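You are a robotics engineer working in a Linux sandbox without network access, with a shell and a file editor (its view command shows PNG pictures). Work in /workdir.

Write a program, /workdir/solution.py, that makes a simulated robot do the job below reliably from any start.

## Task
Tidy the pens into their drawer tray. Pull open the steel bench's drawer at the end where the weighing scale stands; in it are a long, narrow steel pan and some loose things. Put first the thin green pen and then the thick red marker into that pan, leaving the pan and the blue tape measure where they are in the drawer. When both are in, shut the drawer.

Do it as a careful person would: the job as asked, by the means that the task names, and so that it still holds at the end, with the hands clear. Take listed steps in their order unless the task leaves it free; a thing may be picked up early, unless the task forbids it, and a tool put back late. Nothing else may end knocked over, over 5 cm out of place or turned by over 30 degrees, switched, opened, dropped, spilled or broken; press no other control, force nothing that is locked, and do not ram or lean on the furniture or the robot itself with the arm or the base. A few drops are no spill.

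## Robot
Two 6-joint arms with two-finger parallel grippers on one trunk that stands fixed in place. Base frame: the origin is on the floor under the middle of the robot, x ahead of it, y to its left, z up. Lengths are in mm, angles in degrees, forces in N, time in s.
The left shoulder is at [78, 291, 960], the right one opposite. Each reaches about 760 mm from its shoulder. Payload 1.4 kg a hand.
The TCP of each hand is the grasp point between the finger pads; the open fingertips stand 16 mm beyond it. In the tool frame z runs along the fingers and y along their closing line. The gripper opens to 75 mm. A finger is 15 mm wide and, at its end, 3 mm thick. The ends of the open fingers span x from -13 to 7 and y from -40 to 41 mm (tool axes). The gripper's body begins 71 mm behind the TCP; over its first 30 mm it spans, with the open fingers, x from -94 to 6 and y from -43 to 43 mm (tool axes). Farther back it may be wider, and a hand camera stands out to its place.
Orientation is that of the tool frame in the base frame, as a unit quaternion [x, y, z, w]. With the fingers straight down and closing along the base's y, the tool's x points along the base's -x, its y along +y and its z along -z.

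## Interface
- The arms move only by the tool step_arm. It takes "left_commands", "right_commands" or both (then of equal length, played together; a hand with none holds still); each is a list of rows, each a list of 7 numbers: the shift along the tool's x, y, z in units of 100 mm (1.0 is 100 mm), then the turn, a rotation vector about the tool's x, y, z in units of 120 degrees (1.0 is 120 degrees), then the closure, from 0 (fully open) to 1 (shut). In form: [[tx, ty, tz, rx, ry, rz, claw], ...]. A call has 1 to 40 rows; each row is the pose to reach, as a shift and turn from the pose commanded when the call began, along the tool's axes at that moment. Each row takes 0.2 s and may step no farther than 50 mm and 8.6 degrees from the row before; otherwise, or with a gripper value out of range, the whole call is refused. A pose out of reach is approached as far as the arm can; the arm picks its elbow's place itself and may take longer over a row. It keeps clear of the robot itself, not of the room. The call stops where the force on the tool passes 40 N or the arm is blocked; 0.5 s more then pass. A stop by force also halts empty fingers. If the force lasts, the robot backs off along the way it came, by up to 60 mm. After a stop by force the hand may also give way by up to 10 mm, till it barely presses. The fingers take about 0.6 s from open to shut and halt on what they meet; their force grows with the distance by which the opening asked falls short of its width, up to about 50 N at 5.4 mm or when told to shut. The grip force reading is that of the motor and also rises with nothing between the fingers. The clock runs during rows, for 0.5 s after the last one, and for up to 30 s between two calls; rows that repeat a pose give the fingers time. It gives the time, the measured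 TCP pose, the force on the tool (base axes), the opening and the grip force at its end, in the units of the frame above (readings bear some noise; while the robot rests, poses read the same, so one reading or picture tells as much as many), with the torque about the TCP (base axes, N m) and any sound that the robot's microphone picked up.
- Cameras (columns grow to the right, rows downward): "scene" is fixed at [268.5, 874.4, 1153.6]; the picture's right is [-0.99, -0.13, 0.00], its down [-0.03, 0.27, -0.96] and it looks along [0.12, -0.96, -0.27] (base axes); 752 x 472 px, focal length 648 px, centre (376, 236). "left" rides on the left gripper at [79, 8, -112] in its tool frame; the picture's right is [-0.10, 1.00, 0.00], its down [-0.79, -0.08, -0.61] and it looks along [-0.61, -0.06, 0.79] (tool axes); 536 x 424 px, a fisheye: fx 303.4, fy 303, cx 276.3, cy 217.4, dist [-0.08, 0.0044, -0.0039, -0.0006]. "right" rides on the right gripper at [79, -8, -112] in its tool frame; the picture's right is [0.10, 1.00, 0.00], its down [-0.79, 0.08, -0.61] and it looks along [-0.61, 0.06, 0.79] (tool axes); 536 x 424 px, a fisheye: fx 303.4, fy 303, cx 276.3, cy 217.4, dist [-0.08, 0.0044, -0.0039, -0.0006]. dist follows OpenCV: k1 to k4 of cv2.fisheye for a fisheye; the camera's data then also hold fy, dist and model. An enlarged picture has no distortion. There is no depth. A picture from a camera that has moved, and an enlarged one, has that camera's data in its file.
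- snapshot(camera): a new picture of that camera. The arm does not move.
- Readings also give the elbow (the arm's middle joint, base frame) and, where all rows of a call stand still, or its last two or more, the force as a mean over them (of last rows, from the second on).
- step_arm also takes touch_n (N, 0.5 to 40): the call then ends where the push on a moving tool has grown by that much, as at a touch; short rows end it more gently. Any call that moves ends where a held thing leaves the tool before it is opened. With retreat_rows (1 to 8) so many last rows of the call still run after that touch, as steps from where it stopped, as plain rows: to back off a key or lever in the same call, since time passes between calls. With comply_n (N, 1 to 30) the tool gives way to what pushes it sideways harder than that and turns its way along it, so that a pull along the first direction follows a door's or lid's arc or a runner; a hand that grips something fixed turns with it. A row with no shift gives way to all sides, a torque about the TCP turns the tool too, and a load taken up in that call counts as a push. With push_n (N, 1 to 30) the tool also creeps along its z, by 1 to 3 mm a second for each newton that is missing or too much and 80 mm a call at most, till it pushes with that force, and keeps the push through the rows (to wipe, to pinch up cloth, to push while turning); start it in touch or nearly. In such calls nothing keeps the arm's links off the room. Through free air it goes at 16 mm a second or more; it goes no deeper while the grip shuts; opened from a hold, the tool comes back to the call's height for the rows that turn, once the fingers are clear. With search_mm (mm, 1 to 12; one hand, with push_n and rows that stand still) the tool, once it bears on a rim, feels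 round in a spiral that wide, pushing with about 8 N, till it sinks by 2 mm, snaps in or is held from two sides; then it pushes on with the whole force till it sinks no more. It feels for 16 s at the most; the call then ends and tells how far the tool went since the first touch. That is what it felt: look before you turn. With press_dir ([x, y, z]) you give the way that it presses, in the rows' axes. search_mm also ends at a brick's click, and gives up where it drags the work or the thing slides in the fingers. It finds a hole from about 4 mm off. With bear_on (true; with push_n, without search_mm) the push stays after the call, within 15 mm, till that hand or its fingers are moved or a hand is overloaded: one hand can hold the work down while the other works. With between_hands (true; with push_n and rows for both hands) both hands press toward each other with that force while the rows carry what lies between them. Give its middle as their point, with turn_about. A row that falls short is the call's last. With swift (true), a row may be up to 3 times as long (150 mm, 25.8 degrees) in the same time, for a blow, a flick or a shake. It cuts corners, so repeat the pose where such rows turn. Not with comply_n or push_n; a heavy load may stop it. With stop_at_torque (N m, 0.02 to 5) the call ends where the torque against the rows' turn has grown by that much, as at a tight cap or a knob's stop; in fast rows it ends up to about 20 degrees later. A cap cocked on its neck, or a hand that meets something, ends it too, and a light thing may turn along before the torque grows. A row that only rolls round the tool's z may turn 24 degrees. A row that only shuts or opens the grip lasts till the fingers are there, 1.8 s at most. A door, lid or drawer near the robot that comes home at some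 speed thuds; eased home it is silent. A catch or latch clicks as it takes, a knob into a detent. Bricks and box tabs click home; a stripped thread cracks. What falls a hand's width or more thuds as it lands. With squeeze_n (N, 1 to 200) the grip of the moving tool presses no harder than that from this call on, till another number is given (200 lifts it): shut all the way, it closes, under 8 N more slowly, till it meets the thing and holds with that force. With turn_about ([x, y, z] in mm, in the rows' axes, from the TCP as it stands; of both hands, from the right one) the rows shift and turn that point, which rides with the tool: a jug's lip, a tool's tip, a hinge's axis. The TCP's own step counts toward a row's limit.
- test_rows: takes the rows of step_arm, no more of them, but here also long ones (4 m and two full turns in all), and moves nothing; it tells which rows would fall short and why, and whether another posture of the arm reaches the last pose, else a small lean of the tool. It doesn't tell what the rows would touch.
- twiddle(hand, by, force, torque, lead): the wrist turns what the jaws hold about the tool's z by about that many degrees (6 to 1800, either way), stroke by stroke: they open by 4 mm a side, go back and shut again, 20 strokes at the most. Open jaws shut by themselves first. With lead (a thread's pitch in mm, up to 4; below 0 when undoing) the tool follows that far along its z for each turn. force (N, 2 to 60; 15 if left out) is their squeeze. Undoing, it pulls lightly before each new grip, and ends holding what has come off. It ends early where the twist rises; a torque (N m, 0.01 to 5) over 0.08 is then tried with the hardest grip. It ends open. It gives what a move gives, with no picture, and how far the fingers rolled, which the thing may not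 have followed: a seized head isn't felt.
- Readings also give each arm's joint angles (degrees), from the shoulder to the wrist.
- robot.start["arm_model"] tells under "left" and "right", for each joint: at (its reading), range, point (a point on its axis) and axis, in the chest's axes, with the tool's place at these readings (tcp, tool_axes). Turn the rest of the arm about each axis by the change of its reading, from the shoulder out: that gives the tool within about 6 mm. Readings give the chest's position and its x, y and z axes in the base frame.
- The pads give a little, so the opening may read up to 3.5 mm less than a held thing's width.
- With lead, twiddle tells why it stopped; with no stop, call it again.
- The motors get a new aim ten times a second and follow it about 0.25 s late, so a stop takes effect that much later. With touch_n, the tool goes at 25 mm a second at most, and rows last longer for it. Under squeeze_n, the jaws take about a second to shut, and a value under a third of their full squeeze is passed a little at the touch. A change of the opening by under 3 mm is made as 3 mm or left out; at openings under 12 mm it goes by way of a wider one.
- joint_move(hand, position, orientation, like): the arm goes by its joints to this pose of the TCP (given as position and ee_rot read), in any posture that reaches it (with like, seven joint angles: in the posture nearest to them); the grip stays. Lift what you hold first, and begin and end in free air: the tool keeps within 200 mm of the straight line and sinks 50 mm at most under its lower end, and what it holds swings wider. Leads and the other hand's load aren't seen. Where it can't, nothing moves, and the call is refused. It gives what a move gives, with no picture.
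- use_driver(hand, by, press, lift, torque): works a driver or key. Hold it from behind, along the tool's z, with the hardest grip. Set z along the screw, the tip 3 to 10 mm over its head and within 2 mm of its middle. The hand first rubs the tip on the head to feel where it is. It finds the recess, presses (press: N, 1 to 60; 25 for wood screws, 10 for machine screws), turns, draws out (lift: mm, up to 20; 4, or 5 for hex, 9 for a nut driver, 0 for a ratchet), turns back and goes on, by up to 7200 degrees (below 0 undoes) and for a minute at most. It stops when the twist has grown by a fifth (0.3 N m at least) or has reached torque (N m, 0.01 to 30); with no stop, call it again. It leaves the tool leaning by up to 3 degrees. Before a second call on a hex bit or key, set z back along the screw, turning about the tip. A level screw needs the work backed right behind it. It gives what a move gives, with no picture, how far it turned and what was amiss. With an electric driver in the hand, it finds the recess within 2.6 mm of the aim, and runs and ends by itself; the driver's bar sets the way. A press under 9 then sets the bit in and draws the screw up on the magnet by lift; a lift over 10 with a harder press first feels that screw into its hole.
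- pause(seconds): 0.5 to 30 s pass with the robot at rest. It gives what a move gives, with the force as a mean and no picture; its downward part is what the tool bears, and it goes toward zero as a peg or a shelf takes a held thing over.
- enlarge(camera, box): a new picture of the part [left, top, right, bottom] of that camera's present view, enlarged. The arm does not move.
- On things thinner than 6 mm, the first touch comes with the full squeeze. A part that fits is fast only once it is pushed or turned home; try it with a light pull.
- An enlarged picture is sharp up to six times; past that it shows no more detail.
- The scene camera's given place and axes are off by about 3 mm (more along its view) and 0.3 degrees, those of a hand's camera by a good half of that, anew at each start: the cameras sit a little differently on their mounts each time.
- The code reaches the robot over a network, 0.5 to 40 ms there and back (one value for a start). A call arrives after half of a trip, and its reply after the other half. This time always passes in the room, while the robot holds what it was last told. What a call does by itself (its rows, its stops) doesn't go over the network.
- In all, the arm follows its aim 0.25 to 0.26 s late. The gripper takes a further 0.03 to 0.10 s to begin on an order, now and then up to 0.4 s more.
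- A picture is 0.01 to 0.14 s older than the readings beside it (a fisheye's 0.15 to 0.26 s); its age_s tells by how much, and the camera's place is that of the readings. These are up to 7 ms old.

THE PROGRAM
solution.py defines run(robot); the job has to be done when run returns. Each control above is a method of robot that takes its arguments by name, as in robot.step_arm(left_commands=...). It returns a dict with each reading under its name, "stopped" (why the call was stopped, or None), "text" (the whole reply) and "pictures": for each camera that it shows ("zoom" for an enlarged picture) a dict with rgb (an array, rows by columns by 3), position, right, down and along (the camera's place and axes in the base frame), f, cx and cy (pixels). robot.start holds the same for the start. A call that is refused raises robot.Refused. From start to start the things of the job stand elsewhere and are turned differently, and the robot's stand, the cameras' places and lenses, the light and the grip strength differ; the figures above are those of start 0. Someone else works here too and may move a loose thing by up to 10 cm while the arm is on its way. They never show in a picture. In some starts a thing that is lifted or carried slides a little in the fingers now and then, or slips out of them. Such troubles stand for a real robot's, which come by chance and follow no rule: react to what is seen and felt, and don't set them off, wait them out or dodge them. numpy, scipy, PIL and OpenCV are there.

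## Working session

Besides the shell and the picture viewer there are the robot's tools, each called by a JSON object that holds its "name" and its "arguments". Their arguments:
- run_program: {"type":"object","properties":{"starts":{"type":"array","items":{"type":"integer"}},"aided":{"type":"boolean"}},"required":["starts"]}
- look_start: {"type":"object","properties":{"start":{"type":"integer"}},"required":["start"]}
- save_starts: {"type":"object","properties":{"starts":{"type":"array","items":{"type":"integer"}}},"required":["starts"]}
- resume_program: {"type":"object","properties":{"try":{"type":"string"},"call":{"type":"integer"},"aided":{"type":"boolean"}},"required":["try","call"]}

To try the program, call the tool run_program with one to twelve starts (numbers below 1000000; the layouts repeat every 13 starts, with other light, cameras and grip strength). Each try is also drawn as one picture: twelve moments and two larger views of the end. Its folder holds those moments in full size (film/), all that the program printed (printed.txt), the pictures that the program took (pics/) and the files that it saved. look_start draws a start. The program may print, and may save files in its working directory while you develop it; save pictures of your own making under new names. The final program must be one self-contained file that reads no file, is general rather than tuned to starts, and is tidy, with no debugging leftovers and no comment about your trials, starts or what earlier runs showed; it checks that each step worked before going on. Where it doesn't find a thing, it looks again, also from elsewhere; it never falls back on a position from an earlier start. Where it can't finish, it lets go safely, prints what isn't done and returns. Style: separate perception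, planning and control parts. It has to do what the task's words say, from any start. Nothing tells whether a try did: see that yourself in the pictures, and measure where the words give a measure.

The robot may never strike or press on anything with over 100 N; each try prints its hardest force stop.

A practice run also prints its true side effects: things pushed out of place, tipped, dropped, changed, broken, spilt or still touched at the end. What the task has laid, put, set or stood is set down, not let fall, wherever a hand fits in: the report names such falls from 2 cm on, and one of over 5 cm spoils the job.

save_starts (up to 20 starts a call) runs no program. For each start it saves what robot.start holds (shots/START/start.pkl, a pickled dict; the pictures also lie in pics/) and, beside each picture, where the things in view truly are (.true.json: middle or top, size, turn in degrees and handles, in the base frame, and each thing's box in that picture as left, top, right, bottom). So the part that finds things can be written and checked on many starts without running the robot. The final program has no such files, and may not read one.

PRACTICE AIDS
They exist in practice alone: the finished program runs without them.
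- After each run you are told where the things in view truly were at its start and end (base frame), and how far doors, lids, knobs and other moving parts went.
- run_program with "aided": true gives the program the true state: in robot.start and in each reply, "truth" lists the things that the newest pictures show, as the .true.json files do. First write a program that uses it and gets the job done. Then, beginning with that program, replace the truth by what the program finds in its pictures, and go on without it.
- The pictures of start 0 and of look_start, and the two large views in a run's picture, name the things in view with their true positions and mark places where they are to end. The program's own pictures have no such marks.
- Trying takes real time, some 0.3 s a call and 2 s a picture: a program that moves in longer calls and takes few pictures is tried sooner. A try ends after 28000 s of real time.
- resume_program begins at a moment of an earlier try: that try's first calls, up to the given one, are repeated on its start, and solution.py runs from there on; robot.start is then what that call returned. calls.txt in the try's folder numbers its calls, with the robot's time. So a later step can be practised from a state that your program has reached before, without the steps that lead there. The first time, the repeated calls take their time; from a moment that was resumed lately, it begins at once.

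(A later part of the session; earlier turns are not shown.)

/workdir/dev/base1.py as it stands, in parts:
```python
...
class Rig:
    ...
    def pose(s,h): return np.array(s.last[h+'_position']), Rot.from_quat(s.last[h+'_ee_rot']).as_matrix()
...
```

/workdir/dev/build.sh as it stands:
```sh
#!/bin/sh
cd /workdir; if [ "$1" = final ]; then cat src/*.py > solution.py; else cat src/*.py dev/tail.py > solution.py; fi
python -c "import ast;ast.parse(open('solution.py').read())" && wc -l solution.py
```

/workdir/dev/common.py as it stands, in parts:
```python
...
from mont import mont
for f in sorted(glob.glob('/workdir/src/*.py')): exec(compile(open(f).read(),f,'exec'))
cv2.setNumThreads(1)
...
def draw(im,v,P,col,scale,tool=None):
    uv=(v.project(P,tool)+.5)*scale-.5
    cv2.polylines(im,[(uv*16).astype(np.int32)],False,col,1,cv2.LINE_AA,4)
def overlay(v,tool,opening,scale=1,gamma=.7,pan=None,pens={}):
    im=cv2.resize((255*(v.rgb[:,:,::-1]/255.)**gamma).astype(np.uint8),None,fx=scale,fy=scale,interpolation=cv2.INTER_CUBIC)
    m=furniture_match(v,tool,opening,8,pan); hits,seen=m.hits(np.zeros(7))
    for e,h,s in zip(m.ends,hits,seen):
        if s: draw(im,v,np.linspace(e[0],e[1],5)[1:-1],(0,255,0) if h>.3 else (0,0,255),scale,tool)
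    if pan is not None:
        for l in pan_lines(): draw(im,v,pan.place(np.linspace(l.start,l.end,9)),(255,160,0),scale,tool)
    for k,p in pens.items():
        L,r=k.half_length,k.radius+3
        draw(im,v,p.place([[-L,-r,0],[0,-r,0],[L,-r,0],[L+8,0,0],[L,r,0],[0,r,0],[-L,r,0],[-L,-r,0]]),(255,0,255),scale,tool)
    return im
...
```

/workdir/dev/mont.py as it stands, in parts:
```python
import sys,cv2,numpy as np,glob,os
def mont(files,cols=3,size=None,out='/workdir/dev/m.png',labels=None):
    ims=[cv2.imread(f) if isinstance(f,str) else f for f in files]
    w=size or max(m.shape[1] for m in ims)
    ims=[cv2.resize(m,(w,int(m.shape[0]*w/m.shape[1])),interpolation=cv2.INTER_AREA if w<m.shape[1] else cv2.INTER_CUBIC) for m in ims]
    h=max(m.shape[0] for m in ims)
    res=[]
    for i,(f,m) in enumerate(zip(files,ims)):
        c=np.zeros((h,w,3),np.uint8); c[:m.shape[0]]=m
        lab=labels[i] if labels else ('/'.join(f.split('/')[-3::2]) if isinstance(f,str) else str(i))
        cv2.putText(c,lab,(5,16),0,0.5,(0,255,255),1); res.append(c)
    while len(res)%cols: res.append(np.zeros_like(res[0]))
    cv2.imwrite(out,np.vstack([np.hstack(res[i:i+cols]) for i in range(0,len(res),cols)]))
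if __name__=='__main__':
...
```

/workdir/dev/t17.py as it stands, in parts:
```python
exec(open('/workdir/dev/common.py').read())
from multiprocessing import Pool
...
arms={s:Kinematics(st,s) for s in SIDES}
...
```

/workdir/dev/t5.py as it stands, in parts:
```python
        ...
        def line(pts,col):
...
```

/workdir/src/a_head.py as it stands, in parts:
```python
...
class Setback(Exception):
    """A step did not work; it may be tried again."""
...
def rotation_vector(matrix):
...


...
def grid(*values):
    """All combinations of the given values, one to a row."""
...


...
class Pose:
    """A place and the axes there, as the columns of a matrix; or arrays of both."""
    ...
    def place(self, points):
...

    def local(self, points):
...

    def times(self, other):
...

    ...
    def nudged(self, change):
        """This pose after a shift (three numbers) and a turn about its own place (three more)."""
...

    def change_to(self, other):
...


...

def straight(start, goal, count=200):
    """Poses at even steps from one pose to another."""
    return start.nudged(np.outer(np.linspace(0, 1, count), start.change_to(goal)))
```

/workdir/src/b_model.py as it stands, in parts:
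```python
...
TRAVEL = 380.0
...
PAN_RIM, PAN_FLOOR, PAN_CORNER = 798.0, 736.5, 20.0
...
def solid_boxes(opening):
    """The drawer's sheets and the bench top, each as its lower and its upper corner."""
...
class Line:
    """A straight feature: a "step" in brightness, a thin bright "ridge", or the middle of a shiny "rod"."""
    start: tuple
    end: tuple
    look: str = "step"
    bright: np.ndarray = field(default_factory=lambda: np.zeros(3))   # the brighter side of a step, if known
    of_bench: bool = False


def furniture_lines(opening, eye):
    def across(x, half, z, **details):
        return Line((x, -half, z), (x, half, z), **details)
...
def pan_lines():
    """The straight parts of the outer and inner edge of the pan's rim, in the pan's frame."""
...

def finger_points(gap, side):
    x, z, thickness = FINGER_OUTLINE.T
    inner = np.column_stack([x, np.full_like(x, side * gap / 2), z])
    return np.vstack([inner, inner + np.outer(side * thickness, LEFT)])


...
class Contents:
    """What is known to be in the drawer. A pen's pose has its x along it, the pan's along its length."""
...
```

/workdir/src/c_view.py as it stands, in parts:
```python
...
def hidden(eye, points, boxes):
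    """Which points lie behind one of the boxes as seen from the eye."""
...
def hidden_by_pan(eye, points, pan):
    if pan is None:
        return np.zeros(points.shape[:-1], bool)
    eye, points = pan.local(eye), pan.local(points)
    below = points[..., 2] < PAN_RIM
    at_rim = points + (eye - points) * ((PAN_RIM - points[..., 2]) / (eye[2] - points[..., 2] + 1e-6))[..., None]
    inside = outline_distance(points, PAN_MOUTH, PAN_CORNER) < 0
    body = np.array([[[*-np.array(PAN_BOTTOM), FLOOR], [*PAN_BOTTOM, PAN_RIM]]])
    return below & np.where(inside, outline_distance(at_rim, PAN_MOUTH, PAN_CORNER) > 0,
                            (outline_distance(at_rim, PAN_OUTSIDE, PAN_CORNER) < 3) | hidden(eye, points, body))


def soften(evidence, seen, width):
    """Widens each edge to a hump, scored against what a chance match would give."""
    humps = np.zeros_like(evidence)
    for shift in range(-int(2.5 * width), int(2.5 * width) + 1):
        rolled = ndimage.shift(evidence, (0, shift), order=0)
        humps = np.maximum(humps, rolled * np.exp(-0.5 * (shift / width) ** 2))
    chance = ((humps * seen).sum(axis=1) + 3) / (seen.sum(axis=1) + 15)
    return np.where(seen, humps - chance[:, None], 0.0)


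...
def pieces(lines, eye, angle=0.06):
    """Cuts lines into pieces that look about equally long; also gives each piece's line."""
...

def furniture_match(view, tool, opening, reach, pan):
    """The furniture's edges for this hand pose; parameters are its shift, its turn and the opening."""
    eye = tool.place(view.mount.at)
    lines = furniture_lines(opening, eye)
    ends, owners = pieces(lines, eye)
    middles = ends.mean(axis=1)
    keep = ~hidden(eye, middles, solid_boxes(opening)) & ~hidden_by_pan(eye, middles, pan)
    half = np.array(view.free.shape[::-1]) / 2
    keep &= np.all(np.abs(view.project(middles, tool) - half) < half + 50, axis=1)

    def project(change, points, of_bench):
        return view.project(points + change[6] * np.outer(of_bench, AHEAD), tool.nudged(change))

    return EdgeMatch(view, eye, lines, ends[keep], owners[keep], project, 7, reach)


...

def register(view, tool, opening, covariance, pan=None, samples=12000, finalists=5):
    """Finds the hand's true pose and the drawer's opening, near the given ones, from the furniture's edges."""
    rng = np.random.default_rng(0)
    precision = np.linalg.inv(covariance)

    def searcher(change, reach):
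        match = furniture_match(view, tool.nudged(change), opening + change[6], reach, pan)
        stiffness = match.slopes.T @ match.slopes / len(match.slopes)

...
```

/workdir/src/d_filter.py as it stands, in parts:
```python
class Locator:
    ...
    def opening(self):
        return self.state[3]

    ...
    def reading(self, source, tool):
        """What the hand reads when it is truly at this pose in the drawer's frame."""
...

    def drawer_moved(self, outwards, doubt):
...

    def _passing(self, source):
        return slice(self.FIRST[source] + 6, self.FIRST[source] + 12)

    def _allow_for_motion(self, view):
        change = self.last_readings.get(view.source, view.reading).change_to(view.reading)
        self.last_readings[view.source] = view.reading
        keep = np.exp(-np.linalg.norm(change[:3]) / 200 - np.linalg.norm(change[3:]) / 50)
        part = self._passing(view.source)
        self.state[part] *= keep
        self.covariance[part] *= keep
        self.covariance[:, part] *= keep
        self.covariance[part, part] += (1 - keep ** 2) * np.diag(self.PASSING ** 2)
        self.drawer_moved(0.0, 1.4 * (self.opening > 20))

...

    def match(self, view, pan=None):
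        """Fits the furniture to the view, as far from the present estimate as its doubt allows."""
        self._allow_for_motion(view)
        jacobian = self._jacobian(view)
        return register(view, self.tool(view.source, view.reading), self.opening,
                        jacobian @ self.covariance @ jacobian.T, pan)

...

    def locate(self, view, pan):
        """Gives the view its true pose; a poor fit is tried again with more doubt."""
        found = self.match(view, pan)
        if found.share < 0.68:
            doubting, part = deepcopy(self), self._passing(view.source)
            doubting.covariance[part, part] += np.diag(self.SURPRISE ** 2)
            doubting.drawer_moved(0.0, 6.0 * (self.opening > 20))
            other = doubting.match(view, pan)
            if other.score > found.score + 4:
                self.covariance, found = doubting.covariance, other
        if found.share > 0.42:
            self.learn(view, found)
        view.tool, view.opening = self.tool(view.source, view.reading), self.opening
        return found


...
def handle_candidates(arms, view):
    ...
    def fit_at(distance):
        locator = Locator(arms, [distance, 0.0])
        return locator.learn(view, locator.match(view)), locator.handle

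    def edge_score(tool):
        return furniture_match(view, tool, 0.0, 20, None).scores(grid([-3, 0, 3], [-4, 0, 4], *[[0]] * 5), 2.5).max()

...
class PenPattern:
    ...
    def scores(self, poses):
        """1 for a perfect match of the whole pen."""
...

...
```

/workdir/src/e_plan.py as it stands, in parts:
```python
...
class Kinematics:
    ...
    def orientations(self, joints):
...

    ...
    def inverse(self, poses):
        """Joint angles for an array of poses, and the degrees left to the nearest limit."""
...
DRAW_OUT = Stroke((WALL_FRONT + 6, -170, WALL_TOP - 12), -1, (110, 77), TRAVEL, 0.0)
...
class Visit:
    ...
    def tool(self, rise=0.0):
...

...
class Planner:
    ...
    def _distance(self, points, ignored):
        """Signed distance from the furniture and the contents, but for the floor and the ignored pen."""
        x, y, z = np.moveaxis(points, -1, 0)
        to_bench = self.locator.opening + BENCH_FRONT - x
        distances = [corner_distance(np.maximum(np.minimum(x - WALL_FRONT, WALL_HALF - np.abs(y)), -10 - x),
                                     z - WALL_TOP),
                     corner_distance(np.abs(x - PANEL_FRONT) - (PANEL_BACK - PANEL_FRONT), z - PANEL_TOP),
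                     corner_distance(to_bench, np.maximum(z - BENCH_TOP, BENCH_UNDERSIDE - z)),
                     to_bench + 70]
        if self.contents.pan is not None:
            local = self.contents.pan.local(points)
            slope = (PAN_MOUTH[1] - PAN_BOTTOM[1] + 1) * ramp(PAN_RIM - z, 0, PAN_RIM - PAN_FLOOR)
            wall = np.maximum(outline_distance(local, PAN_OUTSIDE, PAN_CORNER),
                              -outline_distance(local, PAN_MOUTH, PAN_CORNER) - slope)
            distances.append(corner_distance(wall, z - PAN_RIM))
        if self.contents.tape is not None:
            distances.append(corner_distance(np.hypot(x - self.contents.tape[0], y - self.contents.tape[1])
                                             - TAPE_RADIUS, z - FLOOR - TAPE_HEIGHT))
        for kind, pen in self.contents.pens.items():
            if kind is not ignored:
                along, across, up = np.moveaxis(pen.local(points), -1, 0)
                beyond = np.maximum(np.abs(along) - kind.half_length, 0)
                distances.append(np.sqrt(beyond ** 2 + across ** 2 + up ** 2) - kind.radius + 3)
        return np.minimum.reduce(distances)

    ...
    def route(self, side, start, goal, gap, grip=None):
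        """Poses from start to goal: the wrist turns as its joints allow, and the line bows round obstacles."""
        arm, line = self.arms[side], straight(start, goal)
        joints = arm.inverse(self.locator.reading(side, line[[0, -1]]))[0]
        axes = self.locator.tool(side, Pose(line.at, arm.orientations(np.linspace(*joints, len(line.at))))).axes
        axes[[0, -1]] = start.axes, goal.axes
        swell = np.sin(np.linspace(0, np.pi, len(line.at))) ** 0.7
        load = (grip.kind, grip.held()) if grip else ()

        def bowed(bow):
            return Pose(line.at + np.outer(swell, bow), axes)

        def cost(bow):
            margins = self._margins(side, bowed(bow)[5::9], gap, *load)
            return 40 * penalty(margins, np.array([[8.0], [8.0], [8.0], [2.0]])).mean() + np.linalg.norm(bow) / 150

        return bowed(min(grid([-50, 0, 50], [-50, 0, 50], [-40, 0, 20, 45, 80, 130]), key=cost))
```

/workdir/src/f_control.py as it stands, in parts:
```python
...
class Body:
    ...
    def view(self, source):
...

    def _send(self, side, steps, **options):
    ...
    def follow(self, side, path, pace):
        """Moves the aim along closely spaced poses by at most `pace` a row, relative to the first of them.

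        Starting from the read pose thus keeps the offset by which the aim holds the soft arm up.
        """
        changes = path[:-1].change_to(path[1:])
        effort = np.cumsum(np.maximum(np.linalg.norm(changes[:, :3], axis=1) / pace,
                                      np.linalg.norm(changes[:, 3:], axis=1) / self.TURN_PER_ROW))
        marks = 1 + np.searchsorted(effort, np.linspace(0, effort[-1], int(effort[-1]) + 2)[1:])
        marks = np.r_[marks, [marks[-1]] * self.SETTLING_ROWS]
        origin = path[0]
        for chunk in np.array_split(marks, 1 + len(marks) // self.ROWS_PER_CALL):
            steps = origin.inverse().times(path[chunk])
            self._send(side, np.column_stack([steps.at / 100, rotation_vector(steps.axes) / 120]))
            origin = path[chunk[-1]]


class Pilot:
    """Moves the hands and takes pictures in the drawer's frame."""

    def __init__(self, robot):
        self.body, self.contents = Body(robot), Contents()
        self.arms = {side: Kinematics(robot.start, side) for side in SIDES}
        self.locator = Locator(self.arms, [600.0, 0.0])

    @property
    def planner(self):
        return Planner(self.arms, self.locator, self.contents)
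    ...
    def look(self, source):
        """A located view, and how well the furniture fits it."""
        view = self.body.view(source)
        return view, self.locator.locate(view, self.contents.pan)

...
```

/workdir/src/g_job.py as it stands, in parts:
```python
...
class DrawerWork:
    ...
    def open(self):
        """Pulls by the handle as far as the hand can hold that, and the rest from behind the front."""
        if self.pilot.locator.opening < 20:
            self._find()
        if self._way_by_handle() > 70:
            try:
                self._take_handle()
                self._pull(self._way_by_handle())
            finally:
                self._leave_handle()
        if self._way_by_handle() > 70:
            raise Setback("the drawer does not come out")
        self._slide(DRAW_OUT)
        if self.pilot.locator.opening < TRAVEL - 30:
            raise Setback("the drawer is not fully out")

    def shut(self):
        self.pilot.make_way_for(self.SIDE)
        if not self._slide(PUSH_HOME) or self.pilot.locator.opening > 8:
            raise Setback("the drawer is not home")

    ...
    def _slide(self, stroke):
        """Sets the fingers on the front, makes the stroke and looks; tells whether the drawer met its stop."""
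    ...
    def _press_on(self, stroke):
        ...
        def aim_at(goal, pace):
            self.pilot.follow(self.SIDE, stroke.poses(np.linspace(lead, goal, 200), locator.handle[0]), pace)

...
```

```bash
cd /workdir && cat > dev/ed.py <<'E'
def sub(f,a,b,n=1):
    s=open(f).read(); assert s.count(a)==n,(f,a,s.count(a)); open(f,'w').write(s.replace(a,b))
def between(f,a,b,new):
    s=open(f).read(); i=s.index(a); j=s.index(b,i) if b else len(s); open(f,'w').write(s[:i]+new+s[j:])
A,B,C,D,E,F,G=['/workdir/src/'+n+'.py' for n in 'a_head b_model c_view d_filter e_plan f_control g_job'.split()]
E
python - <<'X'
exec(open('dev/ed.py').read())
between(F,'        changes = path[:-1]','        origin = path[0]','''        changes = path[:-1].change_to(path[1:])
        effort = np.r_[0, np.cumsum(np.maximum(np.linalg.norm(changes[:, :3], axis=1) / pace,
                                               np.linalg.norm(changes[:, 3:], axis=1) / self.TURN_PER_ROW))]
        marks = np.r_[np.linspace(0, effort[-1], int(effort[-1]) + 2)[1:], [effort[-1]] * self.SETTLING_ROWS]
        places = np.interp(marks, effort, np.arange(len(effort)))
        before = np.minimum(places.astype(int), len(changes) - 1)
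        rows = path[before].nudged((places - before)[:, None] * changes[before])
''')
between(F,'        for chunk in np.array_split','\n\nclass Pilot','''        for chunk in np.array_split(np.arange(len(marks)), 1 + len(marks) // self.ROWS_PER_CALL):
            steps = origin.inverse().times(rows[chunk])
            self._send(side, np.column_stack([steps.at / 100, rotation_vector(steps.axes) / 120]))
            origin = rows[chunk[-1]]
''')
sub(F,'Moves the aim along closely spaced poses by','Moves the aim through the poses of a path by')
sub(F,'self.locator.locate(view, self.contents.pan)','self.locator.locate(view, self.contents)')
sub(A,'def straight(start, goal, count=200):','def straight(start, goal, count=25):')
between(E,'        arm, line = self.arms[side], straight','        swell =','''        arm, line = self.arms[side], straight(start, goal)
        readings = self.locator.reading(side, line)
        joints = np.linspace(*arm.inverse(readings[[0, -1]])[0], len(line.at))
        axes = self.locator.tool(side, Pose(readings.at, arm.orientations(joints))).axes
        axes[[0, -1]] = start.axes, goal.axes
''')
sub(E,'swell = np.sin(np.linspace(0, np.pi, len(line.at))) ** 0.7','swell = np.abs(np.sin(np.linspace(0, np.pi, len(line.at)))) ** 0.7')
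sub(E,'bowed(bow)[5::9]','bowed(bow)[1:-1]')
sub(G,'np.linspace(lead, goal, 200)','np.linspace(lead, goal, 25)')
# contents in the registration
sub(B,'''    of_bench: bool = False
''','''    of_bench: bool = False

    def placed(self, pose):
        return Line(*pose.place([self.start, self.end]), self.look, pose.axes @ self.bright)
''')
sub(B,'''def finger_points(''','''def pen_distance(kind, pen, points):
    """Signed distance from a pen at this pose."""
    along, across, up = np.moveaxis(pen.local(points), -1, 0)
    return np.sqrt(np.maximum(np.abs(along) - kind.half_length, 0) ** 2 + across ** 2 + up ** 2) - kind.radius


def finger_points(''')
between(E,'        for kind, pen in self.contents.pens.items():','        return np.minimum.reduce','''        distances += [pen_distance(kind, pen, points) + 3
                      for kind, pen in self.contents.pens.items() if kind is not ignored]
''')
sub(C,'''def soften(''','''def hidden_by_pens(eye, points, pens):
    """Which points lie behind a pen, or so close beside it that its edge could be taken for theirs."""
    behind = np.zeros(len(points), bool)
    for kind, pen in pens.items():
        share = np.clip((pen.at[2] - points[:, 2]) / (eye[2] - points[:, 2] + 1e-6), 0, 1)
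        behind |= pen_distance(kind, pen, points + share[:, None] * (eye - points)) < kind.radius + 4
    return behind


def soften(''')
between(C,'def furniture_match','    half = np.array(view.free','''def furniture_match(view, tool, opening, reach, contents):
    """The edges of the furniture and a known pan; parameters are the hand's shift, its turn and the opening."""
    eye = tool.place(view.mount.at)
    lines = furniture_lines(opening, eye)
    if contents.pan is not None:
        lines += [line.placed(contents.pan) for line in pan_lines()]
    ends, owners = pieces(lines, eye)
    middles = ends.mean(axis=1)
    keep = ~(hidden(eye, middles, solid_boxes(opening)) | hidden_by_pan(eye, middles, contents.pan)
             | hidden_by_pens(eye, middles, contents.pens))
''')
sub(C,'below = points[..., 2] < PAN_RIM\n','below = points[..., 2] < PAN_RIM - 1\n')
sub(C,'covariance, pan=None, samples','covariance, contents, samples')
sub(C,'reach, pan)\n        stiffness','reach, contents)\n        stiffness')
sub(D,'def match(self, view, pan=None):','def match(self, view, contents):')
sub(D,'jacobian.T, pan)','jacobian.T, contents)')
sub(D,'def locate(self, view, pan):','def locate(self, view, contents):')
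sub(D,'self.match(view, pan)','self.match(view, contents)')
sub(D,'doubting.match(view, pan)','doubting.match(view, contents)')
sub(D,'locator.match(view))','locator.match(view, Contents()))',2)
sub(D,'''        return furniture_match(view, tool, 0.0, 20, None).scores(grid([-3, 0, 3], [-4, 0, 4], *[[0]] * 5), 2.5).max()''',
'''        match = furniture_match(view, tool, 0.0, 20, Contents())
        return match.scores(grid([-3, 0, 3], [-4, 0, 4], *[[0]] * 5), 2.5).max()''')
sub(D,'1.4 * (self.opening > 20)','0.5 * (self.opening > 20)')
sub(D,'''    def _passing(self''','''    def drawer_is_at(self, opening):
        self.covariance[3], self.covariance[:, 3] = 0.0, 0.0
        self.drawer_moved(opening - self.opening, 0.5)

    def _passing(self''')
between(G,'        self._slide(DRAW_OUT)','    def shut','''        if not self._slide(DRAW_OUT) or self.pilot.locator.opening < TRAVEL - 15:
            raise Setback("the drawer is not fully out")
        self.pilot.locator.drawer_is_at(TRAVEL)

''')
sub(G,'self.pilot.locator.opening > 8','self.pilot.locator.opening > 12')
sub('dev/common.py','furniture_match(v,tool,opening,8,pan)','furniture_match(v,tool,opening,8,Contents(pan,None,pens))')
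sub('dev/common.py','''    if pan is not None:
        for l in pan_lines(): draw(im,v,pan.place(np.linspace(l.start,l.end,9)),(255,160,0),scale,tool)
''','')
X
dev/build.sh; python dev/t17.py 380 | tail -26 | cut -c1-210 | head -8
cat > dev/sum.sh <<'X'
#!/bin/sh
# brief of runs
for r in /workdir/runs/$1*; do echo "== $r"; grep -v "  gap \|  move " $r/printed.txt | sed 's/ yaw .* at \[/ at [/' | cut -c1-${2:-150}; done
X
chmod +x dev/sum.sh
```

```text
1724 solution.py
 0 pen s -16 l tilt 11 gap 38 room [52. 31. 29.] spare 30.0 way [-0. -0.] | l tilt 16 gap 21 room [23. 28. 31.] spare 21.0 way [-0.2  0.2] at [-3. 18. -1.] drop 2 | route room 44 spare 22 top 870 turn 156 t4.6
 0 ker s   9 l tilt 19 gap 47 room [35. 13. 21.] spare 28.0 way [0.1 0.1] | l tilt 14 gap 28 room [15. 16. 21.] spare 14.0 way [-0.   0.2] at [-11. -15.  -3.] drop 5 | route room 30 spare 14 top 857 turn 33 t4.
 1 pen s  27 l tilt 23 gap 29 room [12.  9. 18.] spare 17.0 way [-0.3 -0.3] | l tilt 29 gap 21 room [22. 20. 17.] spare 13.0 way [-0.2  0.1] at [-18.  25.  -7.] drop 6 | route room 27 spare 15 top 858 turn 65 t
 1 ker s  18 r tilt 24 gap 35 room [17. 12. 22.] spare 13.0 way [ 0.2 -0.4] | r tilt 20 gap 28 room [17. 21. 26.] spare 20.0 way [ 0. -0.] at [ -5. -13.  -7.] drop 2 | route room 35 spare 13 top 872 turn 9 t4.6
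 2 pen s -13 r tilt 23 gap 34 room [59. 23. 48.] spare 12.0 way [-0.  -0.3] | r tilt 21 gap 21 room [23. 25. 27.] spare 22.0 way [-0.2 -0.2] at [ -8.  21. 178.] drop 1 | route room 44 spare 15 top 871 turn 45 t
 2 ker s  20 r tilt 33 gap 24 room [-0.  5. 14.] spare 11.0 way [ 0.2 -0.2] | r tilt 20 gap 28 room [13. 15. 21.] spare 17.0 way [-0.1 -0.4] at [-13. -10.   2.] drop 6 | route room 23 spare 11 top 861 turn 31 t
 3 pen s  -1 r tilt 14 gap 37 room [47. 28. 66.] spare 22.0 way [-0.2 -0. ] | r tilt 15 gap 21 room [27. 29. 33.] spare 47.0 way [-0.2 -0. ] at [  -2.   15. -180.] drop 1 | route room 48 spare 24 top 869 turn 6
 3 ker s -25 r tilt 31 gap 36 room [40. 12. 10.] spare 11.0 way [ 0.2 -0.6] | r tilt 11 gap 28 room [13. 16. 14.] spare 19.0 way [ 0. -0.] at [ -23.   -7. -179.] drop 8 | route room 17 spare 14 top 864 turn 27 
```

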